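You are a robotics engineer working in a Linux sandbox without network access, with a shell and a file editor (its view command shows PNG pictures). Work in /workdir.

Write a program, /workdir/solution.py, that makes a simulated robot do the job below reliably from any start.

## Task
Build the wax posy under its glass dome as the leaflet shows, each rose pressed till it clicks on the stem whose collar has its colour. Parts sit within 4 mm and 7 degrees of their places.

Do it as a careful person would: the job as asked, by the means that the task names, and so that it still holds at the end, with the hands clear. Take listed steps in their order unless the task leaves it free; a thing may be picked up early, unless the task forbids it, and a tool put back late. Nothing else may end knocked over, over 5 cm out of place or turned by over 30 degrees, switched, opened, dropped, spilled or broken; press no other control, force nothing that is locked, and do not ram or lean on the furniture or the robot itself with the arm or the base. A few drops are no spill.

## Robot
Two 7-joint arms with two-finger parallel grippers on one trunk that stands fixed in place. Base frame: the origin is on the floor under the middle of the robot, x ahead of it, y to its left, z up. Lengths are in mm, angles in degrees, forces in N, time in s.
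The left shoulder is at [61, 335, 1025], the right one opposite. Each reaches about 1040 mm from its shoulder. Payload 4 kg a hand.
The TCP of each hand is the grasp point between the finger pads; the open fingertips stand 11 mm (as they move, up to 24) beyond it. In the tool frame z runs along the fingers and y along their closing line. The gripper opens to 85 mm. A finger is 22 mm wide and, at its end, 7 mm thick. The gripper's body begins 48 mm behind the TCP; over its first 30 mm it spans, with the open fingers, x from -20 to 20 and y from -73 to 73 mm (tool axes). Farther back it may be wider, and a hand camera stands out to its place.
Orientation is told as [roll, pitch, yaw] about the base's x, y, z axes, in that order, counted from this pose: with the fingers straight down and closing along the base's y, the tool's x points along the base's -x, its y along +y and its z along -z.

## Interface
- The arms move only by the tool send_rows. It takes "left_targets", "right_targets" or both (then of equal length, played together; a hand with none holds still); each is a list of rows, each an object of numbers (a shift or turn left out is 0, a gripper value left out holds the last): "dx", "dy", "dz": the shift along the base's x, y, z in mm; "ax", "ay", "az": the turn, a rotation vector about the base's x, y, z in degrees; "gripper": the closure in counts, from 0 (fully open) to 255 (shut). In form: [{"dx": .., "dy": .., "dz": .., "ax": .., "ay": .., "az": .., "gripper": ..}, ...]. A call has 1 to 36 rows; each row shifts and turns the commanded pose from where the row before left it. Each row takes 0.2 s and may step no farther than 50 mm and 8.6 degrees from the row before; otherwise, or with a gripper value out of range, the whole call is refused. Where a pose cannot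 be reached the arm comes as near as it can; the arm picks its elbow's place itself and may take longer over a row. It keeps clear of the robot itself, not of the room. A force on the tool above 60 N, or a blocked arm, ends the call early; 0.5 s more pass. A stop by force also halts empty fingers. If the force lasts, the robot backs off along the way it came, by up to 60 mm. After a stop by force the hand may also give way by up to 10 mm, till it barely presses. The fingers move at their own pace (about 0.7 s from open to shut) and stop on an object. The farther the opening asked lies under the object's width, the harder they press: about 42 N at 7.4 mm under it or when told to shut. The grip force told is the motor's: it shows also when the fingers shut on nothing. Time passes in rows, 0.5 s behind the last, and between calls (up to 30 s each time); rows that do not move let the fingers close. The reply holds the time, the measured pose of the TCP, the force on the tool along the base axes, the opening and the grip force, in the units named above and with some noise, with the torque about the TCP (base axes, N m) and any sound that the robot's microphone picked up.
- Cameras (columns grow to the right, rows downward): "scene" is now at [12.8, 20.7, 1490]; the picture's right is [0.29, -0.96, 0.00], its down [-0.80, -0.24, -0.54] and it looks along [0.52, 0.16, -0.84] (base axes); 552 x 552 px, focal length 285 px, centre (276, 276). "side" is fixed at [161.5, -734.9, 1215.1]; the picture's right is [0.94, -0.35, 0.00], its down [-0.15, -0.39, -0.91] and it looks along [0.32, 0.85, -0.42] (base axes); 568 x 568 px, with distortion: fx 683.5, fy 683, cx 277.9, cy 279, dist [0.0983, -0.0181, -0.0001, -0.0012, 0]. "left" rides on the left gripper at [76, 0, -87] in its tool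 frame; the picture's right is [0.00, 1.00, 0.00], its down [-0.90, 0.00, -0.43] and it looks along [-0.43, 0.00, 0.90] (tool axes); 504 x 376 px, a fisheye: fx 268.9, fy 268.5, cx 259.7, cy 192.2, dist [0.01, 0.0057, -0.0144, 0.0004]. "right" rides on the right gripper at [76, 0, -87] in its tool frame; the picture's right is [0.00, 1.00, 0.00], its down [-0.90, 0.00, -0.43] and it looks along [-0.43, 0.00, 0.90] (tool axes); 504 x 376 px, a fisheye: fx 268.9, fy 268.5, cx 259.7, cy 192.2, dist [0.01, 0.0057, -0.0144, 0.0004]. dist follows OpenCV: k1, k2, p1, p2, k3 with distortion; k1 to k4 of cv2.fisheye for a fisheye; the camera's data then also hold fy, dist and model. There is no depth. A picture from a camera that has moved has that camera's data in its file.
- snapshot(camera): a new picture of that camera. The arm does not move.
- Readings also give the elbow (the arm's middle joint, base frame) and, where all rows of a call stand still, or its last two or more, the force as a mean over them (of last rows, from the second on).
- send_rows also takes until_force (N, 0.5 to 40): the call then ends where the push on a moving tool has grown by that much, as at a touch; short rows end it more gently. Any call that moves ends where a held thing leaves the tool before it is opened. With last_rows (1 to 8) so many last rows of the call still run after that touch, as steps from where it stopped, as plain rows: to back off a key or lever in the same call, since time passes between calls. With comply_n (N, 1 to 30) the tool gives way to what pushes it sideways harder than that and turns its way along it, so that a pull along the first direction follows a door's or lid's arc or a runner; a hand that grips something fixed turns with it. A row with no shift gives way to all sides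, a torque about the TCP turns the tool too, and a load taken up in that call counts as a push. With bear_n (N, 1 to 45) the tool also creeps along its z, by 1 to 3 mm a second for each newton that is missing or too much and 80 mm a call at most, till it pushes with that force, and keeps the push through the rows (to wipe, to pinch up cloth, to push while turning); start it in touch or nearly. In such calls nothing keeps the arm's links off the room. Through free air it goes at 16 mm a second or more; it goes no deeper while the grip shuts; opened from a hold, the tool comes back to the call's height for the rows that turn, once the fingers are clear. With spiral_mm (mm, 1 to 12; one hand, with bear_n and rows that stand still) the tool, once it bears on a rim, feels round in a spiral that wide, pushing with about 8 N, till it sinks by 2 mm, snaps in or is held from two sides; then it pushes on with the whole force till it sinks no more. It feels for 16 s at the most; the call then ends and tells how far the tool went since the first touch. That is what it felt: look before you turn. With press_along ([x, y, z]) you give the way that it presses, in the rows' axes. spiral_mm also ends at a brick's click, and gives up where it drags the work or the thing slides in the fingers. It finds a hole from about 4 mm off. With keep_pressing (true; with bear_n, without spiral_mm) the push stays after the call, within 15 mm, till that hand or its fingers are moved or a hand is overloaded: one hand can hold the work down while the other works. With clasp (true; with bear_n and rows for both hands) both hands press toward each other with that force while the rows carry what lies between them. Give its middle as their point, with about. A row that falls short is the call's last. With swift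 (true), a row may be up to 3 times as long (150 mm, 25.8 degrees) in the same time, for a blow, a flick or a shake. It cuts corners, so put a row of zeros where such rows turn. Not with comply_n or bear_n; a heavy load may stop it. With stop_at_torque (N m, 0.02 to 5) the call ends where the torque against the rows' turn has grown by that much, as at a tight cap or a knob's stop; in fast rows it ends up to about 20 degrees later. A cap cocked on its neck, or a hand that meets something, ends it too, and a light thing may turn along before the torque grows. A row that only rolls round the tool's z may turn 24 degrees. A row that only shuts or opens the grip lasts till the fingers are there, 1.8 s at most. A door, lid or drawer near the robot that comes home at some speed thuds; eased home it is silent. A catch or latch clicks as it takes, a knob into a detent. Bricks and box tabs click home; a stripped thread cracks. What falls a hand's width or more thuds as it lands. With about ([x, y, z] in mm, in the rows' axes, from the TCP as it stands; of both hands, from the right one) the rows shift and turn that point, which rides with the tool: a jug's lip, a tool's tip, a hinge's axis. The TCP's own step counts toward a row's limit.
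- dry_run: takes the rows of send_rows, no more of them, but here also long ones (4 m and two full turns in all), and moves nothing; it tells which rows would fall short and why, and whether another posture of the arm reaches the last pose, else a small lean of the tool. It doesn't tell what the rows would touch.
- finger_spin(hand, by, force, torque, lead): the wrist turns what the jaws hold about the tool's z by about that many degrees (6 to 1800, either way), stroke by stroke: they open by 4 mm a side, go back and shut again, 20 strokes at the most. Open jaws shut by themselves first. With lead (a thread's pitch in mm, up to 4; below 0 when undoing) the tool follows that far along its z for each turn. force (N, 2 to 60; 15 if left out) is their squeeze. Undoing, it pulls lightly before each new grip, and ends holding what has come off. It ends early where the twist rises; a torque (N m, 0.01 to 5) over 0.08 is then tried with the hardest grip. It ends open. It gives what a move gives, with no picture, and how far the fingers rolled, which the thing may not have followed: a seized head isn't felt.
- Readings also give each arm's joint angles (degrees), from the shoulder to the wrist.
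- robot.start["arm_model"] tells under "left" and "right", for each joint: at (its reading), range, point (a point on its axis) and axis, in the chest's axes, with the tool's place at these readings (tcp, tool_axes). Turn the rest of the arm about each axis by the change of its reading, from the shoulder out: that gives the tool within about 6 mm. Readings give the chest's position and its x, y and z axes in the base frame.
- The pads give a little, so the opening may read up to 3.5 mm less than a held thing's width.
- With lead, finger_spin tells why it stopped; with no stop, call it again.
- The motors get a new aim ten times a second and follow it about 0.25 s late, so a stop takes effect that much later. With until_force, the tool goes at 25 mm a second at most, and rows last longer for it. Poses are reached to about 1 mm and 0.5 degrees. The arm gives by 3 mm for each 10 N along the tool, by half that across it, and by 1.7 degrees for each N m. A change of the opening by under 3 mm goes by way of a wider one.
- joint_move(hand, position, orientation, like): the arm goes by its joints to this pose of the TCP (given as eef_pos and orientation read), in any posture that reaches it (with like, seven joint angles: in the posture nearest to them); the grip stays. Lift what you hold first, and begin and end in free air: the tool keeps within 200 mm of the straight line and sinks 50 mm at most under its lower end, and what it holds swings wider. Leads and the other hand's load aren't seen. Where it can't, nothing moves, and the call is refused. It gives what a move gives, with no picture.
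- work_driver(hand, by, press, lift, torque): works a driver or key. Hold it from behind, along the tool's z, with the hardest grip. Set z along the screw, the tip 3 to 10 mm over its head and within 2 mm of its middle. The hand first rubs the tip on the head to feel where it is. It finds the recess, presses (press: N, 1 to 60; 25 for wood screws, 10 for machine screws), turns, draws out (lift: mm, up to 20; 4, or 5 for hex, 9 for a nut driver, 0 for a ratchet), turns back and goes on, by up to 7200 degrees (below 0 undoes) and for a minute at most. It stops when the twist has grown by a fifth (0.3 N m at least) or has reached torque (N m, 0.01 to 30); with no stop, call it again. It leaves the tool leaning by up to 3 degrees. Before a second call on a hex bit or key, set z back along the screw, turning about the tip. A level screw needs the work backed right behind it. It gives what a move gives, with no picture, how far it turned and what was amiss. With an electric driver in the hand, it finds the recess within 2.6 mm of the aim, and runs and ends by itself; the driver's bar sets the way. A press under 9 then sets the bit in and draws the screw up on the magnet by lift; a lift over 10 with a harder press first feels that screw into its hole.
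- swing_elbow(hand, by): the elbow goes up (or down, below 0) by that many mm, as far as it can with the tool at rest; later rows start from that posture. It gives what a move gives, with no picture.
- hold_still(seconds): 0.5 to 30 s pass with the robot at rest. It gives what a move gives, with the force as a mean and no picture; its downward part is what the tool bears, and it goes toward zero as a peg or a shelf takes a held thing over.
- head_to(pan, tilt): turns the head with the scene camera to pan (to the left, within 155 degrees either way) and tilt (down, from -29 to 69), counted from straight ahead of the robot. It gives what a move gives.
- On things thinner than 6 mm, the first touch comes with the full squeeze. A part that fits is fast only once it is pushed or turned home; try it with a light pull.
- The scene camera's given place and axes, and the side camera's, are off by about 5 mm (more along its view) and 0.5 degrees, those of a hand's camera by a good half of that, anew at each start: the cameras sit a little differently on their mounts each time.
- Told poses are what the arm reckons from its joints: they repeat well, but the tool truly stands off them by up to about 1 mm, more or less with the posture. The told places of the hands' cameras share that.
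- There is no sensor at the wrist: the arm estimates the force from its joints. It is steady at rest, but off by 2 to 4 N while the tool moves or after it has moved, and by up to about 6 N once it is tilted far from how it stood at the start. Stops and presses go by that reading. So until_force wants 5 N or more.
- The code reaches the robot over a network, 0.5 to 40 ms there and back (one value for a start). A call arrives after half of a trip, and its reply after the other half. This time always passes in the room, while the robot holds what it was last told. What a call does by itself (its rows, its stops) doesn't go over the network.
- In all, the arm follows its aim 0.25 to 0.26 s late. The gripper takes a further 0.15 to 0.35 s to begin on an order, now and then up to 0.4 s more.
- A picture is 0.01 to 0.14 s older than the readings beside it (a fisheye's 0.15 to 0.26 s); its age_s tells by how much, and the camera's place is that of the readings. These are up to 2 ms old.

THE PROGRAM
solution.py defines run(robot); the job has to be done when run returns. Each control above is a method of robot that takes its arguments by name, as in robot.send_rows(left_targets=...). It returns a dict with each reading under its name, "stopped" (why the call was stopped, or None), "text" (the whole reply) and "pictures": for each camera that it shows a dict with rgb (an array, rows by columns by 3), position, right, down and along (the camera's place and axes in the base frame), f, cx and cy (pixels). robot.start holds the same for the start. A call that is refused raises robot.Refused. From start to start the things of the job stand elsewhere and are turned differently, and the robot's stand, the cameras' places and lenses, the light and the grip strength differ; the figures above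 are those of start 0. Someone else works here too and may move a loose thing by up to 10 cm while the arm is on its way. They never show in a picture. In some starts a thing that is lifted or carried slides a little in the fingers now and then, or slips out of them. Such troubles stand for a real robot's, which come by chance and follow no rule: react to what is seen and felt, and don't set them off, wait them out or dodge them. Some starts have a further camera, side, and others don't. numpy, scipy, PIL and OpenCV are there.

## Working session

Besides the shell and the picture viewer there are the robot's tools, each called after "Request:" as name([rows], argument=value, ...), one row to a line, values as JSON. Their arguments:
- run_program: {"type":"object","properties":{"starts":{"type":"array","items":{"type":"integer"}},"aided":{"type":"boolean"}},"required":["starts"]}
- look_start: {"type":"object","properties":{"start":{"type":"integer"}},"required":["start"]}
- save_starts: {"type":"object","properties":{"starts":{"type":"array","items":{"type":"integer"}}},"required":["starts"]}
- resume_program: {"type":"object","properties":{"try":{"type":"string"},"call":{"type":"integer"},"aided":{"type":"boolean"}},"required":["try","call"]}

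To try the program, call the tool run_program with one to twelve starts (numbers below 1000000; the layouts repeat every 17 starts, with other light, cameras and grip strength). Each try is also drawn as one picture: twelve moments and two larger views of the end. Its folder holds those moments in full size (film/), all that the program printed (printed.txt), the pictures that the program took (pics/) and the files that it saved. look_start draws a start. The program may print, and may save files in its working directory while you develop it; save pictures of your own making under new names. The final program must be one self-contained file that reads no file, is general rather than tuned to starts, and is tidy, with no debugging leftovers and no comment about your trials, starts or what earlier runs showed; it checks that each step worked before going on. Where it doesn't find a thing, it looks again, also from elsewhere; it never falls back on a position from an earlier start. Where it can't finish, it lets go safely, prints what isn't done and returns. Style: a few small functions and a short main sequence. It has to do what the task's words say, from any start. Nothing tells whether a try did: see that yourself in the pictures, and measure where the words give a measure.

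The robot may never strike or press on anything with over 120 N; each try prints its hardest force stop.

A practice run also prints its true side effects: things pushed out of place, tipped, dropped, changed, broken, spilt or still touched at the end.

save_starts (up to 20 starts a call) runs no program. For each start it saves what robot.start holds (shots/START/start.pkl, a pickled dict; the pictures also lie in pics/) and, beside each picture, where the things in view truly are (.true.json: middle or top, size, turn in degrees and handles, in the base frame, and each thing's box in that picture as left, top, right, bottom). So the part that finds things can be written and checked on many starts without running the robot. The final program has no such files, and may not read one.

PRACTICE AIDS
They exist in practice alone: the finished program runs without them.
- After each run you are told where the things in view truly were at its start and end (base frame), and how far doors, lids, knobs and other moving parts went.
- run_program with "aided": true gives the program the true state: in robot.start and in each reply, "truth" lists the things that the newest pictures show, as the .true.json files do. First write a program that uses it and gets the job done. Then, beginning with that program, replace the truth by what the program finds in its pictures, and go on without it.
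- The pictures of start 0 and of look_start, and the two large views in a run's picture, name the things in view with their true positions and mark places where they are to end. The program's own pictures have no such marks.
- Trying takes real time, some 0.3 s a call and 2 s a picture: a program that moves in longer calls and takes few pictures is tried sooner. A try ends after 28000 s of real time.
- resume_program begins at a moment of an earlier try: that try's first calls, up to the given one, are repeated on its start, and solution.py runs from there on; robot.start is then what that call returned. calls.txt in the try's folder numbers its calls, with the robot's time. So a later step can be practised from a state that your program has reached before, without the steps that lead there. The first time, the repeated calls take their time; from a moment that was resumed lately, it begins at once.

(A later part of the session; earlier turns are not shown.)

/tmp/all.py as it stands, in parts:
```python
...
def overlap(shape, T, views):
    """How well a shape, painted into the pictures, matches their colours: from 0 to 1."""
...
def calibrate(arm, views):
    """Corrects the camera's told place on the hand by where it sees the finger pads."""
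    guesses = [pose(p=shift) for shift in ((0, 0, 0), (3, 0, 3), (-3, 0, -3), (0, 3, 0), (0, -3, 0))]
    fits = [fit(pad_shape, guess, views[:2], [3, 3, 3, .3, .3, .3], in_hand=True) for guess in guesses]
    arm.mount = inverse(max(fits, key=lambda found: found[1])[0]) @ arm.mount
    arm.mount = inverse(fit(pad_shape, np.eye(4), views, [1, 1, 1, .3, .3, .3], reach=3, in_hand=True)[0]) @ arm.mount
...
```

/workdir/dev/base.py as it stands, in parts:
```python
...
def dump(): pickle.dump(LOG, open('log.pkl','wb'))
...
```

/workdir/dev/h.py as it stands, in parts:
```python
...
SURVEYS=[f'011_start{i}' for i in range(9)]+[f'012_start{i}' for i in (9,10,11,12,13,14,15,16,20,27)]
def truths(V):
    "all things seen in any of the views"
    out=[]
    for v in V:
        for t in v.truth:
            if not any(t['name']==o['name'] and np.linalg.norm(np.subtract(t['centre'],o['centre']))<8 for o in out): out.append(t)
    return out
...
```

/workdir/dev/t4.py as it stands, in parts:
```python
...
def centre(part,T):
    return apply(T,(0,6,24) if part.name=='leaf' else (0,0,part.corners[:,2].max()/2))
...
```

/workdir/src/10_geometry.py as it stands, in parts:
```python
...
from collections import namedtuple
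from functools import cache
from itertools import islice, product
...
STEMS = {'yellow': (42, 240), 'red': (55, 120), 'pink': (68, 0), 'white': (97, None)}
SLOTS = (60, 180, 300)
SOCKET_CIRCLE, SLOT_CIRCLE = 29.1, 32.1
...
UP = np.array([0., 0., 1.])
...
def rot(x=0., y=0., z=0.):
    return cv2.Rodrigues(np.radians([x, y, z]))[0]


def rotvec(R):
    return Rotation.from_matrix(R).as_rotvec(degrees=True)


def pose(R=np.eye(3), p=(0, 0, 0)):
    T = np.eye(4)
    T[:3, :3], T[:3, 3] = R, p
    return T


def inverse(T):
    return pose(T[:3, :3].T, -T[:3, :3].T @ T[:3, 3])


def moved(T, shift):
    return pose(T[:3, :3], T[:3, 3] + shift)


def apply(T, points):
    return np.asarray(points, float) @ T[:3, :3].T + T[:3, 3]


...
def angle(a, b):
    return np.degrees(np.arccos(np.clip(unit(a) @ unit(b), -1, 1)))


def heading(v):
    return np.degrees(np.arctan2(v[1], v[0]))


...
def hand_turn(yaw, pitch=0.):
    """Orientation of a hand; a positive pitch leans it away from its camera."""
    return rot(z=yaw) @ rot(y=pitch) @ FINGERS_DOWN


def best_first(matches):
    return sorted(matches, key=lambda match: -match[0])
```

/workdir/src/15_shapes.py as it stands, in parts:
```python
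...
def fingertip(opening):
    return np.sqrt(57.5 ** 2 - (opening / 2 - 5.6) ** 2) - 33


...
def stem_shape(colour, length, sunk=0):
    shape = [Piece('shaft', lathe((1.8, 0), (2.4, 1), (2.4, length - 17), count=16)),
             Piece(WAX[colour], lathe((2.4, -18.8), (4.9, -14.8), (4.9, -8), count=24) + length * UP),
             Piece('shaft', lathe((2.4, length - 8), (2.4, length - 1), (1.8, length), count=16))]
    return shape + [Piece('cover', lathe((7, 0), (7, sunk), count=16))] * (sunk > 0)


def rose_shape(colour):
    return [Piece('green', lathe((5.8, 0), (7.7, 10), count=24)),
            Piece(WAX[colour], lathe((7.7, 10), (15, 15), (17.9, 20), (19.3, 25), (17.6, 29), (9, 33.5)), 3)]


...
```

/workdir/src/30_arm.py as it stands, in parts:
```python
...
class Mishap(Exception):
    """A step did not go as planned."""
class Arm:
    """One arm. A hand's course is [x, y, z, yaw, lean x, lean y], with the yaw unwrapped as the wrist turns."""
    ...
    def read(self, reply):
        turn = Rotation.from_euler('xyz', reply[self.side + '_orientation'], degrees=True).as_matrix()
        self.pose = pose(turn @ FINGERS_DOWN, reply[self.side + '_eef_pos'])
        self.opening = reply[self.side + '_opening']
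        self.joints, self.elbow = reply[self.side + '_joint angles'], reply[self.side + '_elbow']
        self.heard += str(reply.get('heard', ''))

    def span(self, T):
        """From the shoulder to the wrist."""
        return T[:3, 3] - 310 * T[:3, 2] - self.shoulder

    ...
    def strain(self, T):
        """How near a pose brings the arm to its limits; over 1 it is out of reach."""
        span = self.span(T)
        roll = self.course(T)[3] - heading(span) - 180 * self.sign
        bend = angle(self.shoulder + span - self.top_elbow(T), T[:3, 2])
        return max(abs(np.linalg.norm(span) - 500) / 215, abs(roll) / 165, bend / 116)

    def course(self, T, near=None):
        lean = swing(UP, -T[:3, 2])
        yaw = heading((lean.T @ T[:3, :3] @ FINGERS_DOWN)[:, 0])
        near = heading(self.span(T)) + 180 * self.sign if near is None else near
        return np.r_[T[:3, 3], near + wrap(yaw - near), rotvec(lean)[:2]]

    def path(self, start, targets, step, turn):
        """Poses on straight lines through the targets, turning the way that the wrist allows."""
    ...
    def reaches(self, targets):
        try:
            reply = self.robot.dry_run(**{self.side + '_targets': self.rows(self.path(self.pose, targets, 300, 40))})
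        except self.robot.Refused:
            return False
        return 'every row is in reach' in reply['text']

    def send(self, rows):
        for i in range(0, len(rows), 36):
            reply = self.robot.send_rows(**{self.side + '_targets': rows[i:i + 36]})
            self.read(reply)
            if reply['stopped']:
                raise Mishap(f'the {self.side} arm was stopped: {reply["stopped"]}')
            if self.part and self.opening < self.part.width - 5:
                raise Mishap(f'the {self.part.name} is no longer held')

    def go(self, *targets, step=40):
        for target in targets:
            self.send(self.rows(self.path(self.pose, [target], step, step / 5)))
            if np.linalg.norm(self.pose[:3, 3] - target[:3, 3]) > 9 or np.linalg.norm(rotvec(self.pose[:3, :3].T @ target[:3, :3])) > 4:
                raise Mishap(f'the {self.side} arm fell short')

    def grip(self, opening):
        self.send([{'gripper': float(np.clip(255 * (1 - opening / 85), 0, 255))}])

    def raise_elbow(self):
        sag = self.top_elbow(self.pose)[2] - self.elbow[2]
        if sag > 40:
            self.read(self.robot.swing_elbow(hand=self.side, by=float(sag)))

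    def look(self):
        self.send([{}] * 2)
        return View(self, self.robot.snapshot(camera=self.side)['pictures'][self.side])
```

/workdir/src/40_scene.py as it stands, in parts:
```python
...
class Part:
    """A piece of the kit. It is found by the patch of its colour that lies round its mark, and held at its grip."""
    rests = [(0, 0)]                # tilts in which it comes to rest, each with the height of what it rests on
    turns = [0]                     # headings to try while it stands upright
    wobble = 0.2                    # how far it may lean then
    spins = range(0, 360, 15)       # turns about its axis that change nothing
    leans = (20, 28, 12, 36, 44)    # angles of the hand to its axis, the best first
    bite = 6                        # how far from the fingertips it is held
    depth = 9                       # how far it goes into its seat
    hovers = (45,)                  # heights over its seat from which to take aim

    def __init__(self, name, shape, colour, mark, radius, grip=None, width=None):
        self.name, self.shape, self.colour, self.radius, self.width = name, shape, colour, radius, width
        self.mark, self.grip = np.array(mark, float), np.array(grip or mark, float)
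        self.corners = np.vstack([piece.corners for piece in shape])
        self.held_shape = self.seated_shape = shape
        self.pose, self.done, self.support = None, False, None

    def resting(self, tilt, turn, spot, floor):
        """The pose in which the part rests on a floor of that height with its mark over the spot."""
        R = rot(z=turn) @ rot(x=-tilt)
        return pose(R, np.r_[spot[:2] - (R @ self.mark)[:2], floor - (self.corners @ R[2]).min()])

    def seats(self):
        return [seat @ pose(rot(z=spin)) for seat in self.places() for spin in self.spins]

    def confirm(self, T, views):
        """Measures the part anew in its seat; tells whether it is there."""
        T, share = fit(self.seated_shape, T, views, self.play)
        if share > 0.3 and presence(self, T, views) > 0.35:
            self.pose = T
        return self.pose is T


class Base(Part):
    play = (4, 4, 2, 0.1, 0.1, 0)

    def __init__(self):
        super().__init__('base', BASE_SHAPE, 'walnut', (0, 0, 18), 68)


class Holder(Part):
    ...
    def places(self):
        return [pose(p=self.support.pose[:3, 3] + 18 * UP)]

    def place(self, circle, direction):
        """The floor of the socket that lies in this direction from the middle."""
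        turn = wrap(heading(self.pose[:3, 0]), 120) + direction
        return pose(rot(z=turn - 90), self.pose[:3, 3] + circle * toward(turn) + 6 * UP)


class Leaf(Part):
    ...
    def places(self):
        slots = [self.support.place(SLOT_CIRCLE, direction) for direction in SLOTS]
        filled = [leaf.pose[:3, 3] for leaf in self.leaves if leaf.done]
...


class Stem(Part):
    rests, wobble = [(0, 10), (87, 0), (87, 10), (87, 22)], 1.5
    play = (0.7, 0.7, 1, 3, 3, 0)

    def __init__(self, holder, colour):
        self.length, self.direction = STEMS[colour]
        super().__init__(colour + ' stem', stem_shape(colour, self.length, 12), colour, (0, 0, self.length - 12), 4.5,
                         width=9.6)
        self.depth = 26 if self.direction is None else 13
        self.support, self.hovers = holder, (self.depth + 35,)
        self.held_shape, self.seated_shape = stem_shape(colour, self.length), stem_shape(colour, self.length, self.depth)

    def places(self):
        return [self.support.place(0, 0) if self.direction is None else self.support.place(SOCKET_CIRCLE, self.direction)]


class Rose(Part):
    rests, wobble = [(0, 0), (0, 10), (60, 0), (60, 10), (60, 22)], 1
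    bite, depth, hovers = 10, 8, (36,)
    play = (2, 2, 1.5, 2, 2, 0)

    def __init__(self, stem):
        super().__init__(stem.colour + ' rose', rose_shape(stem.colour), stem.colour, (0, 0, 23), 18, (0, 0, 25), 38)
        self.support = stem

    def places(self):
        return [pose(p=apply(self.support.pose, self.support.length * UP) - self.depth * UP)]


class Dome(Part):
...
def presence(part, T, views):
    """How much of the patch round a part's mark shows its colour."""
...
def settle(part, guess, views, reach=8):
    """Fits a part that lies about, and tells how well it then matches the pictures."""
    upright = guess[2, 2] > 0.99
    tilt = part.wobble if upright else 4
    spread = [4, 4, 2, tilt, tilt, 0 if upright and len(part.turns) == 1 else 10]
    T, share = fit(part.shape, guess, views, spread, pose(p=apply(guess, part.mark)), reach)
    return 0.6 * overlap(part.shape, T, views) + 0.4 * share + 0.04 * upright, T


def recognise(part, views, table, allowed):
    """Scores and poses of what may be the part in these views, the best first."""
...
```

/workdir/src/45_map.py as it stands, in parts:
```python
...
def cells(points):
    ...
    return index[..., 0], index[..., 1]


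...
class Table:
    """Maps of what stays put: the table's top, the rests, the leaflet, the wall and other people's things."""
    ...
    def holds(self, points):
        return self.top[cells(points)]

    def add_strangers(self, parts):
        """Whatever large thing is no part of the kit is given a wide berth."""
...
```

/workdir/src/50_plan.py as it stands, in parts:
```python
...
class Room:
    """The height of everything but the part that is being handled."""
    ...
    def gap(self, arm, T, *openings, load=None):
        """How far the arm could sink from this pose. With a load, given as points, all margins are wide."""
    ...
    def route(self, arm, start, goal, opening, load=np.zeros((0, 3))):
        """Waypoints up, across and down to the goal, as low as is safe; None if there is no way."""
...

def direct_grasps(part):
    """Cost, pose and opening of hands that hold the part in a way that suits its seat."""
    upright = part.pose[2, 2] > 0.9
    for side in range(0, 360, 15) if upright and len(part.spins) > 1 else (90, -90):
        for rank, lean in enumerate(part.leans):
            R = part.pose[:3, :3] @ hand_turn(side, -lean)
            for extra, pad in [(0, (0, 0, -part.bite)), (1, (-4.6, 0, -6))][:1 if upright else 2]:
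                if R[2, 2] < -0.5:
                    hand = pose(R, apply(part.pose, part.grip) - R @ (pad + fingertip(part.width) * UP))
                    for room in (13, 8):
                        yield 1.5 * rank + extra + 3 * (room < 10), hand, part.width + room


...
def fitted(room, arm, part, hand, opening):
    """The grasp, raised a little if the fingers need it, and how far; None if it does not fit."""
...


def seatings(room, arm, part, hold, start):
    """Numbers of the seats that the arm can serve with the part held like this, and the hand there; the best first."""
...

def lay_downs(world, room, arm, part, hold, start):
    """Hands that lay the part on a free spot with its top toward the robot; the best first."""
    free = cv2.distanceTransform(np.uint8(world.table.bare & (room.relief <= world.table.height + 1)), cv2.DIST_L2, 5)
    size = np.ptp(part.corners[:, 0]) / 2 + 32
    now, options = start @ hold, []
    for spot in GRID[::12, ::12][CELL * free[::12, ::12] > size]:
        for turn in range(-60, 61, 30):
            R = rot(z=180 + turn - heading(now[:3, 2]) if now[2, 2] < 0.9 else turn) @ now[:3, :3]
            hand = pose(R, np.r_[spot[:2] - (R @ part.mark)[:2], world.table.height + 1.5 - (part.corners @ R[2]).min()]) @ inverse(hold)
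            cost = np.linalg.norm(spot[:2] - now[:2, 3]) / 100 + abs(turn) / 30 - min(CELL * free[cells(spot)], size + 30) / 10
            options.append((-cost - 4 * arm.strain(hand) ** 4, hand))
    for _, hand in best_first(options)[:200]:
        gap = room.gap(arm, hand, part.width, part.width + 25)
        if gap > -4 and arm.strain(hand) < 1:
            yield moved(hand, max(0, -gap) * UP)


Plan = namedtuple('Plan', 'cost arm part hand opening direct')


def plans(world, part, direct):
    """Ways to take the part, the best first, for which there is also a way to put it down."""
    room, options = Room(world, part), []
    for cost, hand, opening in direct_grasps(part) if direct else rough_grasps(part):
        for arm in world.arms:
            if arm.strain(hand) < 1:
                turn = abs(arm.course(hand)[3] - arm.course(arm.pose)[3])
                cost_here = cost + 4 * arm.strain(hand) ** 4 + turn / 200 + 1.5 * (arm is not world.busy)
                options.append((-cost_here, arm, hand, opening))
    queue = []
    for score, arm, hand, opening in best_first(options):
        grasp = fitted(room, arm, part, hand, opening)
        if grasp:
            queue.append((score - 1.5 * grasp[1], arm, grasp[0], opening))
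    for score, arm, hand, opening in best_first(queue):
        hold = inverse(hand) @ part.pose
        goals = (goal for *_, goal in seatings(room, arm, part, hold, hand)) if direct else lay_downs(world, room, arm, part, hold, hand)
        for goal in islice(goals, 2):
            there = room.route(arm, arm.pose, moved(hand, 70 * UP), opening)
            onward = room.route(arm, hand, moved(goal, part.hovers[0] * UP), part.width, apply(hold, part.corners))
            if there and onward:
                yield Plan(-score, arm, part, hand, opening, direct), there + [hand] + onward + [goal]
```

```bash
cd /workdir && python3 - <<'E'
s=open('/workdir/src/40_scene.py').read()
a=s.index('    def confirm('); b=s.index('class Base')
s=s[:a]+'''    def refresh(self, views):
        """Measures the part anew where it stands; tells whether it is still there."""
        T, share = fit(self.seated_shape, self.pose, views, self.play)
        if share > 0.3:
            self.pose = T
        return share > 0.3


'''+s[b:]
s=s.replace("""self.support.place(SOCKET_CIRCLE, self.direction)]
""","""self.support.place(SOCKET_CIRCLE, self.direction)]

    def refresh(self, views):
        if self.support.refresh(views):
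            self.pose = pose(self.pose[:3, :3], self.places()[0][:3, 3])
        return super().refresh(views)
""")
s=s.replace("""    hovers = (45,) ""","""    press, give = 0, 1.7            # how far past its seat the hand may aim, and how far it may then lag
    least = 0.6                     # the lowest score at which it counts as found
    hovers = (45,) """)
s=s.replace("bite, depth, hovers = 10, 8, (36,)","bite, depth, hovers, press, give = 10, 8, (36,), 9, 6")
s=s.replace("(87, 22)], 1.5\n","(87, 22)], 1.5\n    least = 0.43\n")
s=s.replace("self.pose, self.done, self.support = None, False, None","self.pose, self.done, self.support, self.views = None, False, None, []")
open('/workdir/src/40_scene.py','w').write(s)
s=open('/workdir/src/50_plan.py').read()
s=s.replace("queue.append((score - 1.5 * grasp[1], arm, grasp[0], opening))","queue.append((score - 1.5 * grasp[1], arm, hand, grasp[0], opening))")
s=s.replace("for score, arm, hand, opening in best_first(queue):","for score, arm, ideal, hand, opening in best_first(queue):")
s=s.replace("Plan(-score, arm, part, hand, opening, direct)","Plan(-score, arm, part, ideal, opening, direct)")
open('/workdir/src/50_plan.py','w').write(s)
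E
cat > src/60_job.py <<'E'
# ---------------------------------------------------------------- looking round

class World:
    def __init__(self, robot):
        self.arms = [Arm(robot, 'left'), Arm(robot, 'right')]
        self.busy = self.table = None
        self.base, leaves = Base(), []
        holder = Holder(self.base)
        leaves += [Leaf(holder, leaves) for _ in SLOTS]
        stems = [Stem(holder, colour) for colour in STEMS]
        self.steps = [[holder], leaves, *([part] for part in stems + [*map(Rose, stems), Dome(self.base)])]
        self.parts = [self.base] + sum(self.steps, [])


def travel(world, arm, goal):
    load = apply(arm.hold, arm.part.corners) if arm.part else np.zeros((0, 3))
    way = Room(world, arm.part).route(arm, arm.pose, goal, arm.opening, load)
    if way is None:
        raise Mishap(f'the {arm.side} arm has no free way')
    arm.go(*way, step=25 if arm.part else 40)
    arm.raise_elbow()


def use(world, arm):
    """Clears the table's air for this arm, or of both arms."""
    if world.busy not in (None, arm):
        if world.table:
            travel(world, world.busy, world.busy.parking)
        else:
            world.busy.go(moved(world.busy.pose, max(0, 1030 - world.busy.pose[2, 3]) * UP), world.busy.parking)
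            world.busy.raise_elbow()
    world.busy = arm


def look_from(world, arm, spot, pitch):
    """A picture from high over the table, with the camera as nearly on the robot's side as the wrist allows."""
    use(world, arm)
    yaw = heading(arm.span(pose(hand_turn(0, pitch), spot))) + 25 * arm.sign
    goal = pose(hand_turn(yaw if yaw * arm.sign > 0 else 0, pitch), spot)
    travel(world, arm, goal) if world.table else arm.go(goal)
    return arm.look()


def find_base(world):
    for y in (50, 250, -100):
        views = [look_from(world, world.arms[0], [350, y, 1050], -10)]
        found = best_first(match for height in range(640, 860, 20)
                           for match in recognise(world.base, views, height, lambda spots: spots[:, 0] < 800))
        if found and found[0][0] > world.base.least:
            return found[0][1]
    raise Mishap('the base is nowhere to be seen')


def sweep(world, back):
    """Pictures of the whole kit from both hands, with the fingers opened differently in each."""
    views = []
    for arm, offsets in zip(world.arms, ((325, 275, 155, 105), (25, -25, -125, -175, -275, -325))):
        for i, (offset, opening) in enumerate(zip(offsets, (85, 60, 40, 25, 10, 85))):
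            steep = i % 4 in (0, 3)
            arm.grip(opening)
            spot = world.base.pose[:3, 3] + [-back - 20 * steep, offset, 260]
            views.append(look_from(world, arm, spot, 0 if steep else -20))
    return views


def best_match(world, part, views, near=lambda spots: True):
    """Where the views show the part, leaving out the places of the other parts."""
    def allowed(spots):
        free = np.linalg.norm(spots[:, None] - marks, axis=2).min(1) > 20
        return free & world.table.holds(spots) & near(spots)

    marks = [apply(other.pose, other.mark) for other in world.parts
             if other is world.base or other is not part and other.pose is not None and other.colour == part.colour]
    for score, T in recognise(part, views, world.table.height, allowed):
        if score > part.least and allowed(apply(T, [part.mark]))[0]:
            return T


def survey(world):
    """Finds every loose part; looks again from other places while one is missing."""
    if world.table is None:
        for arm in (*world.arms, None):
            use(world, arm)
        world.base.pose = find_base(world)
    loose, views = [part for part in world.parts[1:] if not part.done], []
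    for part in loose:
        part.views = []
    for back in (50, 130, 10):
        views += sweep(world, back)
        if world.table is None:
            for arm in world.arms:
                calibrate(arm, [view for view in views if view.arm is arm])
            for reach in (16, 8):
                world.base.pose = fit(BASE_SHAPE, world.base.pose, views, [9, 9, 9, 0, 0, 0], reach=reach)[0]
        world.table = Table(views, world.base.pose)
        for part in loose:
            part.pose = None
        for part in loose:
            part.pose = best_match(world, part, views)
        world.table.add_strangers(world.parts)
        if all(part.pose is not None for part in loose):
            return


# ---------------------------------------------------------------- taking a part

def choose(world, parts):
    """The best way to take one of these parts that the arm can really go."""
    for direct in (True, False):
        ways = merge(*(plans(world, part, direct) for part in parts), key=lambda way: way[0].cost)
        for plan, waypoints in islice(ways, 25):
            use(world, plan.arm)
            if plan.arm.reaches(waypoints):
                return plan
    raise Mishap(f'there is no way to take the {parts[0].name}')


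def still_there(world, part, views):
    """Finds the part in the newest views and tells whether it lies as it was thought to."""
    before, mark = part.pose, apply(part.pose, part.mark)
    moved_away = presence(part, before, views[-1:]) < 0.15
    part.views = views[-1:] if moved_away else (part.views + views[-1:])[-4:]
    if not moved_away and len(views) < 2:
        return True
    T = best_match(world, part, part.views, lambda spots: np.linalg.norm(spots - mark, axis=1) < (160 if moved_away else 25))
    if T is None:
        raise Mishap(f'the {part.name} is not where it was')
    T = settle(part, T, part.views[-2:], reach=4)[1]
    part.pose = min((T @ pose(rot(z=spin)) for spin in (part.spins if len(part.turns) > 1 else [0])),
                    key=lambda T: angle(T[:3, 0], before[:3, 0]))
    return np.linalg.norm(apply(part.pose, part.mark) - mark) < 6 and np.linalg.norm(rotvec(before[:3, :3].T @ part.pose[:3, :3])) < 12


def take(world, plan):
    """Looks at the part twice on the way down and grips it; tells whether it is held."""
    arm, part, views = plan.arm, plan.part, []
    local, room = inverse(part.pose) @ plan.hand, Room(world, part)
    aside = max((moved(plan.hand, 70 * UP + shift * plan.hand[:3, 1]) for shift in (35, -35, 0)),
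                key=lambda T: min(room.gap(arm, T, plan.opening, load=np.zeros((0, 3))), 10) - 99 * (arm.strain(T) > 1))
    arm.grip(plan.opening)
    travel(world, arm, aside)
    for stop in (moved(plan.hand, 35 * UP), None):
        views.append(arm.look())
        if not still_there(world, part, views):
            return False
        if stop is not None:
            arm.go(moved(stop, 35 * UP), stop)
    grasp = fitted(Room(world, part), arm, part, part.pose @ local, plan.opening)
    if grasp is None:
        return False
    arm.go(moved(grasp[0], 35 * UP), moved(grasp[0], 6 * UP), grasp[0], step=20)
    arm.grip(0)
    if abs(arm.opening - part.width) < 3.5 or not plan.direct and arm.opening > 3:
        arm.part, arm.hold, arm.held_at = part, inverse(grasp[0]) @ part.pose, arm.opening
        part.pose, part.views = None, []
        return True
    let_go(arm, plan.opening, 70)
    return False


def let_go(arm, opening, rise):
    arm.part = None
    arm.grip(opening)
    arm.go(moved(arm.pose, rise * UP), step=20)


# ---------------------------------------------------------------- putting it in its seat

PROBES = ((0, 0), (0, 0), (2, 0), (-2, 0), (0, 2), (0, -2), (3.5, 0), (-3.5, 0))


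def measure_hold(arm, view):
    """Corrects how the part sits between the fingers, where it may have slid or turned."""
    part = arm.part
    pivot = pose(p=apply(arm.hold, part.grip))
    step = 260 / np.linalg.norm(part.corners - part.grip, axis=1).max()
    fits = []
    for n in range(-4, 5):
        guess = pivot @ pose(rot(y=n * step)) @ inverse(pivot) @ arm.hold
        T, share = fit(part.held_shape, guess, [view], [2.5, 0.7, 2.5, 1.5, 4, 2], pivot, in_hand=True)
        fits.append((share - 0.015 * abs(n), T))
    share, T = best_first(fits)[0]
    if share > 0.25:
        arm.hold = T


def aim(arm, number, height):
    """Looks at the seat and the held part and brings the one over the other; returns the hand's pose when it is in."""
    part = arm.part
    for _ in range(3):
        view = arm.look()
        if not part.support.refresh([view]):
            raise Mishap(f'the {part.support.name} is not where it was')
        measure_hold(arm, view)
        hand = part.seats()[number] @ inverse(arm.hold)
        arm.go(moved(hand, height * UP), step=15)
        change = inverse(view.hand) @ arm.pose
        if np.linalg.norm(change[:3, 3]) < 4 and np.linalg.norm(rotvec(change[:3, :3])) < 3:
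            break
    return hand


def feel_down(arm, part, hand):
    """Lowers the hand in small steps until it is held up or the part clicks; returns how far over its goal it stays."""
    arm.heard, level = '', arm.pose[2, 3]
    while level > hand[2, 3] - part.press and arm.pose[2, 3] - level < part.give and 'snap' not in arm.heard:
        arm.send([{'dz': -2.5}])
        level -= 2.5
    reached = arm.pose[2, 3]
    arm.send([{'dz': 0.8 * max(0, reached - level)}])
    return reached - hand[2, 3]


def insert(arm, hand):
    """Tells whether the part went home. A rose that is on its stem but has not clicked is let settle and pressed again."""
    part = arm.part
    arm.go(moved(hand, (part.depth + 7) * UP), moved(hand, (part.depth + 3) * UP), step=20)
    entered = feel_down(arm, part, hand) < part.depth - 4.5
    for _ in range(2):
        if entered and part.press and 'snap' not in arm.heard:
            arm.grip(part.width + 9)
            arm.go(moved(hand, 2 * UP))
            arm.grip(0)
            feel_down(arm, part, hand)
    return 'snap' in arm.heard if part.press else entered


def put(world, arm):
    """Carries the held part to its seat, sets it in and checks that it stands there."""
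    part, room = arm.part, Room(world)
    for _, number, hand in seatings(room, arm, part, arm.hold, arm.pose)[:6]:
        way = room.route(arm, arm.pose, moved(hand, part.hovers[0] * UP), arm.opening, apply(arm.hold, part.corners))
        if way and arm.reaches(way + [hand]):
            break
    else:
        raise Mishap(f'the {part.name} cannot be brought to its seat')
    travel(world, arm, way[-1])
    for probe in PROBES:
        for height in part.hovers:
            arm.go(moved(hand, height * UP), step=15)
            hand = aim(arm, number, height)
        if insert(arm, moved(hand, rot(z=heading(hand[:3, 0])) @ [*probe, 0])):
            break
        arm.go(moved(arm.pose, 10 * UP))
    else:
        raise Mishap(f'the {part.name} does not go in')
    part.pose = seat = part.seats()[number]
    let_go(arm, part.width + 9, 40)
    views = [arm.look()]
    part.done = part.refresh(views) and presence(part, part.pose, views) > 0.3 and np.linalg.norm(apply(part.pose, part.mark) - apply(seat, part.mark)) < 8
    if not part.done:
        raise Mishap(f'the {part.name} is not in its seat')


def lay_down(world, arm):
    """Lays the held part on a free spot of the table."""
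    part, room = arm.part, Room(world)
    for hand in islice(lay_downs(world, room, arm, part, arm.hold, arm.pose), 12):
        way = room.route(arm, arm.pose, moved(hand, 25 * UP), arm.opening, apply(arm.hold, part.corners))
        if way and arm.reaches(way + [hand]):
            travel(world, arm, way[-1])
            feel_down(arm, part, moved(hand, part.press * UP))
            break
    part.pose = arm.pose @ arm.hold
    let_go(arm, arm.opening + 12, 70)


# ---------------------------------------------------------------- the job

def recover(world):
    """Frees the hand after a mishap and looks round again."""
    arm = world.busy
    if arm.part and arm.opening > arm.held_at - 5:
        lay_down(world, arm)
    else:
        let_go(arm, 50, 40)
    survey(world)


def install(world, parts):
    """Brings these parts to their seats, starting over after each mishap; tells whether all are there."""
    confused = False
    for _ in range(10 * len(parts)):
        try:
            if confused:
                recover(world)
            confused = False
            loose = [part for part in parts if not part.done and part.pose is not None]
            if not loose:
                raise Mishap(f'the {parts[0].name} is not found')
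            plan = choose(world, loose)
            if take(world, plan):
                put(world, plan.arm) if plan.direct else lay_down(world, plan.arm)
        except Mishap as mishap:
            print(f'Starting over, as {mishap}.')
            confused = True
        if all(part.done for part in parts):
            return True
    return False


def run(robot):
    world = World(robot)
    try:
        survey(world)
        all(install(world, parts) for parts in world.steps)
        use(world, None)
    except Mishap as mishap:
        print(f'Giving up, as {mishap}.')
    missing = [part.name for part in world.parts[1:] if not part.done]
    print('Not done: ' + ', '.join(missing) if missing else 'The posy stands under its dome.')
E
sed -i 's/^from functools import cache/from functools import cache\nfrom heapq import merge/' src/10_geometry.py
sed -i 's/self.opening < self.part.width - 5/self.opening < max(2, self.held_at - 5)/; s/self.part, self.hold, self.heard = None, None, .. *$/self.part, self.hold, self.held_at, self.heard = None, None, 0, '"''"'/' src/30_arm.py
cat > dev/hook.py <<'E'


# ======================================================== development hooks
import pickle, sys, time, traceback, inspect
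_run = run
def run(robot):
    LOG, F, S = [], open('trace.txt', 'w'), dict(t=0., truth=[], W=None, n=0)
    np.set_printoptions(suppress=True, linewidth=220, precision=1)
    G = globals()
    def note(*a): print('%6.1f' % S['t'], *a, file=F, flush=True)
    def six(T): return np.r_[T[:3, 3], rotvec(T[:3, :3])]
    def where(): return '<'.join([f.function for f in inspect.stack(0)[2:9] if f.function not in ('w', 'run', '<genexpr>', '<lambda>')][:3])
    NAMES = {'base': 'walnut base', 'holder': 'green stem holder', 'leaf': 'wax leaf', 'dome': 'glass dome', 'yellow stem': 'short stem', 'red stem': 'medium stem', 'pink stem': 'long stem', 'white stem': 'tall stem', **{c + ' rose': c + ' wax rose' for c in STEMS}}
    def err(part, T):
        if T is None: return 'None'
        c = apply(T, (0, 6, 24) if part.name == 'leaf' else (0, 0, part.corners[:, 2].max() / 2))
        s = 'at %s tilt %.0f' % (c, angle(T[:3, 2], UP)) + (' yaw %.0f' % heading(T[:3, 0]) if part.name in ('leaf', 'holder') else '')
        tr = [t for t in S['truth'] if t['name'] == NAMES[part.name]]
        if tr:
            t = min(tr, key=lambda t: np.linalg.norm(c - t['centre'])); s += ' ERR %s true tilt %s yaw %s' % (c - t['centre'], t['tilt'], t['yaw'])
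        return s
    class Spy:
        Refused, start = robot.Refused, robot.start
        def __getattr__(self, name):
            def call(**k):
                r = getattr(robot, name)(**k); S['t'] = r.get('clock', S['t'])
                if r.get('truth') is not None and name == 'snapshot': S['truth'] = r['truth']
                if name == 'snapshot': S['pic'] = r['pictures'][k['camera']]
                if name == 'dry_run' and 'every row is in reach' not in r['text']: note('   dry', r['text'][:300].replace('\n', ' | '))
                if name == 'send_rows':
                    x = {a: b for a, b in r.items() if not a.startswith(('left_', 'right_', 'chest', 'head', 'stops so far')) and a not in ('clock', 'text', 'pictures', 'truth') and b}
                    if x: note('   reply', str(x)[:400])
                    S['last'] = r
                if name == 'swing_elbow': note('   elbow', round(k['by']))
                return r
            return call
    def wrap_(owner, name, after, before=None):
        f = getattr(owner, name) if owner else G[name]
        def w(*a, **k):
            pre = before(*a, **k) if before else None
            t0 = time.process_time(); r = f(*a, **k); S['cpu'] = time.process_time() - t0; after(r, pre, *a, **k); return r
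        setattr(owner, name, w) if owner else G.__setitem__(name, w)
    def looked(v, pre, arm):
        v.n = len(LOG); W = S['W']
        LOG.append(dict(tag=where(), cam=arm.side, pic=S['pic'], pose=arm.pose, opening=arm.opening, truth=S['truth'], mount=arm.mount, t=S['t'], table=arm.table_colour,
                        part=arm.part and W.parts.index(arm.part), hold=arm.hold, poses=[p.pose for p in W.parts], done=[p.done for p in W.parts]))
        if 'sweep' not in where(): note('  look', v.n, where(), arm.course(arm.pose), 'j', np.int32(arm.joints))
    wrap_(Arm, 'look', looked)
    wrap_(World, '__init__', lambda r, p, w, *a: S.__setitem__('W', w))
    def surveyed(r, p, W):
        S['truth'] = [t for l in LOG[-10:] for t in l['truth']]
        note('SURVEY table %.1f' % W.table.height, 'mounts', [six(a.mount) for a in W.arms], 'cpu %.0f' % S['cpu'])
        for q in W.parts: note('    ', q.name, err(q, q.pose))
    wrap_(None, 'survey', surveyed)
    wrap_(None, 'choose', lambda p, _, W, parts: note('PLAN', p.part.name, p.arm.side, 'direct' if p.direct else 'ROUGH', 'cost %.1f' % p.cost, p.arm.course(p.hand), 'open %.0f' % p.opening, 'lean %.0f' % angle(-p.hand[:3, 2], p.part.pose[:3, 2]), 'cpu %.1f' % S['cpu']))
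    def still(r, p, W, part, views):
        if len(views) > 1 or not r: note('  still', r, err(part, part.pose), 'score %.2f' % settle(part, part.pose, part.views[-2:], 3)[0])
    wrap_(None, 'still_there', still)
    wrap_(None, 'take', lambda r, p, W, plan: note('  take', r, 'opening', plan.arm.opening, 'F', S['last'].get(plan.arm.side + '_ft_force')))
    def fitted_(r, p, *a, **k): S.setdefault('shares', []).append(r[1]); S['shares'] = S['shares'][-9:]
    wrap_(None, 'fit', fitted_)
    wrap_(None, 'measure_hold', lambda r, pre, arm, view: note('  hold', 'share %.2f' % max(S['shares']), 'moved', apply(arm.hold, arm.part.grip) - apply(pre, arm.part.grip), rotvec(arm.hold[:3, :3] @ pre[:3, :3].T), err(arm.part, view.hand @ arm.hold)), lambda arm, view: arm.hold)
    wrap_(Part, 'refresh', lambda r, pre, part, views: note('  refresh', part.name, 'share %.2f' % S['shares'][-1], 'presence %.2f' % presence(part, part.pose, views), 'moved', part.pose[:3, 3] - pre[:3, 3], err(part, part.pose)), lambda part, views: part.pose)
    wrap_(None, 'feel_down', lambda r, pre, arm, part, hand: note('  feel left %.1f of %d' % (r, part.depth), 'xy', arm.pose[:2, 3] - hand[:2, 3], arm.heard, 'F', S['last'].get(arm.side + '_ft_force')))
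    wrap_(None, 'lay_down', lambda r, pre, W, arm: note('  laid down', arm.course(arm.pose)))
    wrap_(Mishap, '__init__', lambda r, p, e, text: note('MISHAP', text, where(), S['W'].busy and (S['W'].busy.course(S['W'].busy.pose), np.int32(S['W'].busy.joints))))
    try:
        _run(Spy())
    except Exception:
        note(traceback.format_exc()); print(traceback.format_exc()[-600:])
    finally:
        print('t=%.0f' % S['t']); pickle.dump(LOG, open('log.pkl', 'wb'))
E
cat > dev/build.sh <<'E'
cd /workdir; cat src/*.py > solution.py; [ "$1" = final ] || cat dev/hook.py >> solution.py; python3 -m py_compile solution.py && wc -l solution.py
E
cat > dev/t10.py <<'E'
# offline: plans for every part of every surveyed layout (perception from the stored survey)
exec(open('/workdir/dev/t4.py').read().split("if __name__")[0])
class FR:
    Refused=Exception
    start={k:v for s,g in (('left',1),('right',-1)) for k,v in {s+'_orientation':[0,0,90*g],s+'_eef_pos':[330,500*g,1050],s+'_opening':85,s+'_joint angles':[0]*6+[120],s+'_elbow':[0,0,1400]}.items()}
def world_of(a):
    f='/tmp/w%s.pkl'%a; W=World(FR())
    if not os.path.exists(f):
        V=load(SURVEYS[int(a)]); tr=truths(V); V=[v for v in V if v.tag=='survey']
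        for A in {v.arm for v in V}: calibrate(A,[v for v in V if v.arm is A])
        W.base.pose=pose(p=np.array([t for t in tr if t['name']=='walnut base'][0]['centre'])-13*UP); W.table=Table(V,W.base.pose)
        for p in W.parts[1:]: p.pose=best_match(W,p,V)
        W.table.add_strangers(W.parts); pickle.dump((W.table.__dict__,[p.pose for p in W.parts]),open(f,'wb'))
    d,P=pickle.load(open(f,'rb')); W.table=Table.__new__(Table); W.table.__dict__=d
    for p,T in zip(W.parts,P): p.pose=T
    return W
if __name__=='__main__':
  for a in sys.argv[1:]:
    W=world_of(a); out=[]; t0=time.time()
    for parts in W.steps:
        while not all(p.done for p in parts):
            loose=[p for p in parts if not p.done]
            if any(p.pose is None for p in loose): out.append('MISSING '+loose[0].name); [setattr(p,'done',True) for p in loose]; continue
            for direct in (True,False):
                r=next(merge(*(plans(W,p,direct) for p in loose),key=lambda w:w[0].cost),None)
                if r: break
            if not r: out.append('NOWAY %s %s'%(loose[0].name,loose[0].pose[:3,3].round())); p=loose[0]; p.pose=p.seats()[0]; p.done=True; continue
            plan,way=r; p=plan.part; W.busy=plan.arm; hold=inverse(plan.hand)@p.pose
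            out.append('%s%s:%s%.0f/%.0f z%.0f'%(''.join(w[0] for w in p.name.split()),'' if direct else '*ROUGH',plan.arm.side[0],plan.cost,angle(-plan.hand[:3,2],p.pose[:3,2]),way[-3][2,3]))
            p.pose=way[-1]@hold; p.done=direct; plan.arm.pose=moved(way[-1],40*UP); plan.arm.joints=[0]*7
            if len(out)>25: break
    print(a,'%.0fs'%(time.time()-t0),' '.join(out),flush=True)
E
sh dev/build.sh; export OMP_NUM_THREADS=1; timeout 500 python3 dev/t10.py 0 1
```

```text
1309 solution.py
0 41s h:r2/0 z848 l:l3/28 z857 l*ROUGH:l4/72 z846 l*ROUGH:l0/72 z814 l*ROUGH:l0/72 z814 l*ROUGH:l0/72 z814 l*ROUGH:l0/72 z814 l*ROUGH:l0/72 z814 l*ROUGH:l0/72 z814 l*ROUGH:l0/72 z814 l*ROUGH:l0/72 z814 l*ROUGH:l0/72 z814 l*ROUGH:l0/72 z814 l*ROUGH:l0/72 z814 l*ROUGH:l0/72 z814 l*ROUGH:l0/72 z814 l*ROUGH:l0/72 z814 l*ROUGH:l0/72 z814 l*ROUGH:l0/72 z814 l*ROUGH:l0/72 z814 l*ROUGH:l0/72 z814 l*ROUGH:l0/72 z814 l*ROUGH:l0/72 z814 l*ROUGH:l0/72 z814 l*ROUGH:l0/72 z814 l*ROUGH:l0/72 z814 ys:l0/20 z859 rs:l1/20 z892 ps:l0/20 z885 ws:l1/20 z927 yr:l1/20 z890 rr:l0/20 z897 pr:l0/20 z897 wr:l0/20 z926 d:l0/0 z1097Traceback (most recent call last):
  File "/workdir/dev/t10.py", line 25, in <module>
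    r=next(merge(*(plans(W,p,direct) for p in loose),key=lambda w:w[0].cost),None)
    value = next()
  File "/tmp/all.py", line 919, in plans
    goals = (goal for *_, goal in seatings(room, arm, part, hold, hand)) if direct else lay_downs(world, room, arm, part, hold, hand)
                                  ~~~~~~~~^^^^^^^^^^^^^^^^^^^^^^^^^^^^^
  File "/tmp/all.py", line 872, in seatings
    for number, seat in enumerate(part.seats()):
                                  ~~~~~~~~~~^^
  File "/tmp/all.py", line 511, in seats
    return [seat @ pose(rot(z=spin)) for seat in self.places() for spin in self.spins]
                                                 ~~~~~~~~~~~^^
  File "/tmp/all.py", line 592, in places
    return [pose(p=apply(self.support.pose, self.support.length * UP) - self.depth * UP)]
                   ~~~~~^^^^^^^^^^^^^^^^^^^^^^^^^^^^^^^^^^^^^^^^^^^^^
  File "/tmp/all.py", line 52, in apply
    return np.asarray(points, float) @ T[:3, :3].T + T[:3, 3]
                                       ~^^^^^^^^
TypeError: 'NoneType' object is not subscriptable
```

```bash
cd /workdir && cat > dev/t11.py <<'E'
exec(open('/workdir/dev/t10.py').read().rsplit("if __name__",1)[0])
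W=world_of(1); print([p.name for p in W.parts if p.pose is None])
W=world_of(0); H=W.parts[1]; H.pose=H.seats()[0]; H.done=True; L=W.parts[2:5]; L[0].pose=L[0].seats()[0]; L[0].done=True
p=L[1]; room=Room(W,p)
for lean in p.leans:
    R=hand_turn(90,-lean); loc=pose(R,p.grip-R@((-4.6,0,-6)+fingertip(22.8)*UP))
    for seat in p.seats():
        T=seat@loc; print(lean,round(heading(seat[:3,1])),[(round(a.strain(T),2),round(room.gap(a,T,22.8,32),1)) for a in W.arms])
E
python3 dev/t11.py
```

```text
['red stem']
28 180 [(np.float64(0.65), np.float64(10.8)), (np.float64(0.81), np.float64(10.8))]
28 -60 [(np.float64(0.86), np.float64(9.9)), (np.float64(0.65), np.float64(9.9))]
36 180 [(np.float64(0.74), np.float64(10.0)), (np.float64(0.94), np.float64(10.0))]
36 -60 [(np.float64(0.83), np.float64(6.0)), (np.float64(0.72), np.float64(6.0))]
20 180 [(np.float64(0.56), np.float64(11.6)), (np.float64(0.68), np.float64(11.6))]
20 -60 [(np.float64(0.88), np.float64(10.9)), (np.float64(0.59), np.float64(10.9))]
44 180 [(np.float64(0.83), np.float64(-1012.1)), (np.float64(1.07), np.float64(-1012.1))]
44 -60 [(np.float64(0.94), np.float64(0.4)), (np.float64(0.8), np.float64(0.4))]
52 180 [(np.float64(0.92), np.float64(-1055.9)), (np.float64(1.18), np.float64(-1055.9))]
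52 -60 [(np.float64(1.02), np.float64(-6.8)), (np.float64(0.88), np.float64(-6.8))]
```

```bash
cd /workdir && python3 - <<'E'
s=open('/workdir/src/50_plan.py').read()
s=s.replace('''def direct_grasps(part):
    """Cost, pose and opening of hands that hold the part in a way that suits its seat."""
    upright = part.pose[2, 2] > 0.9''','''def direct_grasps(part, T):
    """Cost, pose and opening of hands that hold the part, lying at T, in a way that suits its seat."""
    upright = T[2, 2] > 0.9''').replace("R = part.pose[:3, :3] @ hand_turn(side, -lean)","R = T[:3, :3] @ hand_turn(side, -lean)").replace("hand = pose(R, apply(part.pose, part.grip) - R @ (pad + fingertip(part.width) * UP))","hand = pose(R, apply(T, part.grip) - R @ (pad + fingertip(part.width) * UP))")
s=s.replace("direct_grasps(part) if direct","direct_grasps(part, part.pose) if direct")
a=s.index("def lay_downs"); b=s.index("Plan = ")
s=s[:a]+'''def lay_downs(world, room, arm, part, hold, start):
    """Hands that lay the part on a free spot from which it is easy to take; the best first."""
    free = CELL * cv2.distanceTransform(np.uint8(world.table.bare & (room.relief <= world.table.height + 1)), cv2.DIST_L2, 5)
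    size, now, options = np.ptp(part.corners[:, 0]) / 2 + 30, start @ hold, []
    for spot, turn in product(GRID[::15, ::15][free[::15, ::15] > size], range(-180, 180, 30)):
        cost = np.linalg.norm(spot[:2] - now[:2, 3]) / 100 + abs(turn) / 90 - min(free[cells(spot)], size + 20) / 10
        options.append((-cost, spot, turn))
    for _, spot, turn in best_first(options)[:400]:
        R = rot(z=turn) @ now[:3, :3]
        T = pose(R, np.r_[spot[:2] - (R @ part.mark)[:2], world.table.height + 1 - (part.corners @ R[2]).min()])
        hand = T @ inverse(hold)
        gap = room.gap(arm, hand, part.width, part.width + 25) if arm.strain(hand) < 0.95 else -99
        settled = part.resting(max(part.rests)[0] * (R[2, 2] < 0.9), heading(R[:, 2]) - 90, spot, world.table.height)
        if gap > -5 and any(other.strain(grasp) < 0.85 and room.gap(other, moved(grasp, 3 * UP), opening + 10) > 0
                            for cost, grasp, opening in direct_grasps(part, settled) if cost < 3 for other in world.arms):
            yield moved(hand, max(0, -gap) * UP)


'''+s[b:]
s=s.replace("max(part.rests)[0] * (R[2, 2] < 0.9)","part.lying * (R[2, 2] < 0.9)")
open('/workdir/src/50_plan.py','w').write(s)
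s=open('/workdir/src/40_scene.py').read()
s=s.replace("        self.held_shape = self.seated_shape = shape\n","        self.held_shape = self.seated_shape = shape\n        self.lying = next((tilt for tilt, _ in self.rests if tilt), 0)\n")
s=s.replace("least = 0.43","least = 0.38")
open('/workdir/src/40_scene.py','w').write(s)
E
rm /tmp/w*.pkl; export OMP_NUM_THREADS=1; (timeout 560 python3 dev/t10.py 0 1 2 3 4 5 6 7 8 > /tmp/a 2>&1 &) ; timeout 560 python3 dev/t10.py 9 10 11 12 13 14 15 16 > /tmp/b 2>&1; sleep 15; cat /tmp/a /tmp/b | sed 's/ z[0-9]*//g'
```

```text
0 7s h:r2/0 l:l3/28 l*ROUGH:l4/72 l:l3/36 l*ROUGH:r6/101 l:l4/36 ys:l1/20 rs:l1/20 ps:l0/20 ws:l1/20 yr:l1/20 rr:l0/20 pr:l0/20 wr:l0/20 d:l0/0
Traceback (most recent call last):
  File "/workdir/dev/t10.py", line 25, in <module>
    r=next(merge(*(plans(W,p,direct) for p in loose),key=lambda w:w[0].cost),None)
  File "/tmp/all.py", line 921, in plans
    goals = (goal for *_, goal in seatings(room, arm, part, hold, hand)) if direct else lay_downs(world, room, arm, part, hold, hand)
                                  ~~~~~~~~^^^^^^^^^^^^^^^^^^^^^^^^^^^^^
  File "/tmp/all.py", line 873, in seatings
    for number, seat in enumerate(part.seats()):
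                                  ~~~~~~~~~~^^
  File "/tmp/all.py", line 512, in seats
    return [seat @ pose(rot(z=spin)) for seat in self.places() for spin in self.spins]
                                                 ~~~~~~~~~~~^^
  File "/tmp/all.py", line 593, in places
    return [pose(p=apply(self.support.pose, self.support.length * UP) - self.depth * UP)]
                   ~~~~~^^^^^^^^^^^^^^^^^^^^^^^^^^^^^^^^^^^^^^^^^^^^^
  File "/tmp/all.py", line 52, in apply
    return np.asarray(points, float) @ T[:3, :3].T + T[:3, 3]
                                       ~^^^^^^^^
TypeError: 'NoneType' object is not subscriptable
9 7s h:l2/0 l*ROUGH:l3/100 l:l4/36 NOWAY leaf [ 637. -123.  754.] NOWAY leaf [ 630. -244.  739.] ys:l2/20 rs:l2/20 ps:l1/20 ws:l2/20 yr:r2/20 rr:r0/20 pr:r0/20 wr:r9/44 d:l2/0
Traceback (most recent call last):
  File "/workdir/dev/t10.py", line 25, in <module>
    r=next(merge(*(plans(W,p,direct) for p in loose),key=lambda w:w[0].cost),None)
  File "/tmp/all.py", line 921, in plans
    goals = (goal for *_, goal in seatings(room, arm, part, hold, hand)) if direct else lay_downs(world, room, arm, part, hold, hand)
                                  ~~~~~~~~^^^^^^^^^^^^^^^^^^^^^^^^^^^^^
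  File "/tmp/all.py", line 873, in seatings
    for number, seat in enumerate(part.seats()):
                                  ~~~~~~~~~~^^
  File "/tmp/all.py", line 512, in seats
    return [seat @ pose(rot(z=spin)) for seat in self.places() for spin in self.spins]
                                                 ~~~~~~~~~~~^^
  File "/tmp/all.py", line 593, in places
    return [pose(p=apply(self.support.pose, self.support.length * UP) - self.depth * UP)]
                   ~~~~~^^^^^^^^^^^^^^^^^^^^^^^^^^^^^^^^^^^^^^^^^^^^^
  File "/tmp/all.py", line 52, in apply
    return np.asarray(points, float) @ T[:3, :3].T + T[:3, 3]
                                       ~^^^^^^^^
TypeError: 'NoneType' object is not subscriptable
```

```bash
cd /workdir && python3 - <<'E'
s=open('/workdir/src/40_scene.py').read()
s=s.replace("""    return 0.6 * overlap(part.shape, T, views) + 0.4 * share + 0.04 * upright, T""","""    floating = max(0, abs(apply(T, part.mark)[2] - apply(guess, part.mark)[2]) - 4)
    return 0.6 * overlap(part.shape, T, views) + 0.4 * share + 0.04 * upright - 0.03 * floating, T""")
s=s.replace("""stem_shape(colour, self.length, 12), colour, (0, 0, self.length - 12), 4.5,
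                         width=9.6)""","""stem_shape(colour, self.length, 12), WAX[colour], (0, 0, self.length - 12),
                         4.5, width=9.6)""")
s=s.replace("""    def __init__(self, stem):
        super().__init__(stem.colour + ' rose', rose_shape(stem.colour), stem.colour,""","""    def __init__(self, stem, colour):
        super().__init__(colour + ' rose', rose_shape(colour), colour,""")
open('/workdir/src/40_scene.py','w').write(s)
s=open('/workdir/src/60_job.py').read()
s=s.replace("*map(Rose, stems)","*map(Rose, stems, STEMS)")
open('/workdir/src/60_job.py','w').write(s)
s=open('/workdir/dev/t10.py').read()
s=s.replace("out.append('MISSING '+loose[0].name); [setattr(p,'done',True) for p in loose]; continue","out.append('MISSING '+loose[0].name); p=loose[0]; p.pose=p.seats()[0]; p.done=True; continue")
s=s.replace("W.table.add_strangers(W.parts);","""W.table.add_strangers(W.parts)
        for p in W.parts[1:]:
            if p.pose is not None:
                e=min(np.linalg.norm(centre(p,p.pose)-t['centre']) for t in tr if t['name']==NAMES[p.name])
                if e>6: print(a,'OFF',p.name,round(e))
       """)
open('/workdir/dev/t10.py','w').write(s)
E
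rm /tmp/w*.pkl; export OMP_NUM_THREADS=1; (timeout 560 python3 dev/t10.py 0 1 2 3 4 5 6 7 8 > /tmp/a 2>&1 &) ; timeout 560 python3 dev/t10.py 9 10 11 12 13 14 15 16 > /tmp/b 2>&1; sleep 15; cat /tmp/a /tmp/b | sed 's/ z[0-9]*//g; s/ [yrpw][sr]:[lr][0-3]\/20//g'
```

```text
0 6s h:r2/0 l:l3/28 l*ROUGH:l4/72 l:l3/36 l*ROUGH:r6/101 l:l4/36 d:l0/0
1 9s h:r2/0 l*ROUGH:r1/72 l:l5/36 l*ROUGH:l1/71 l:l2/36 l*ROUGH:l1/72 l:l4/36 yr:r4/20 d:l2/0
2 OFF red rose 7
2 6s h:l2/0 l:l6/44 l*ROUGH:r3/71 l:r1/28 l*ROUGH:r1/74 l:l4/28 d:l1/0
3 4s h:l2/0 l:l1/28 l:l2/28 l*ROUGH:r15/61 l:l6/20 d:l4/12
4 8s h:r2/0 l*ROUGH:r1/72 l:r0/28 l*ROUGH:r4/102 l:r2/28 NOWAY leaf [ 627. -256.  742.] d:l2/0
5 9s h:l5/12 l*ROUGH:l0/73 l:r4/28 l*ROUGH:r1/73 l:r2/28 l*ROUGH:r2/88 l:r3/36 d:l2/0
6 6s h:l5/12 l:r9/52 l*ROUGH:r2/71 l:r1/28 NOWAY leaf [ 531. -106.  750.] d:l2/0
7 5s h:l4/12 l:l5/36 l:r5/28 NOWAY leaf [524. -97. 747.] d:l2/0
9 7s h:l2/0 l*ROUGH:l3/100 l:l4/36 NOWAY leaf [ 637. -123.  754.] NOWAY leaf [ 630. -244.  739.] wr:r9/44 d:l2/0
10 8s h:l2/0 l*ROUGH:r6/86 l:l3/28 l*ROUGH:r7/71 l:r0/28 l*ROUGH:r11/92 l*ROUGH:r2/72 l:l9/20 d:l4/12
11 6s h:l2/0 l:r6/28 l*ROUGH:r1/71 l:r3/36 l*ROUGH:r2/71 l:r0/28 d:l4/12
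12 4s h:r2/0 l:r1/28 l:l8/44 l*ROUGH:r9/91 l:r2/28 d:l0/0
13 6s h:r2/0 l:r2/28 l*ROUGH:r1/72 l:r1/28 l*ROUGH:r5/99 l:r2/28 d:l2/0
14 5s h:l2/0 l:l2/28 l:l2/28 l*ROUGH:l6/73 l:l5/20 d:l3/12
15 8s h:l5/12 l:l6/36 l*ROUGH:l2/71 l:l3/28 l*ROUGH:r6/71 l:r2/28 d:l2/0
16 4s h:l4/12 l:r4/28 l:r4/28 l*ROUGH:r6/87 l:l3/28 d:l0/0
```

```bash
cd /workdir && sh dev/build.sh
```

```text
1312 solution.py
```

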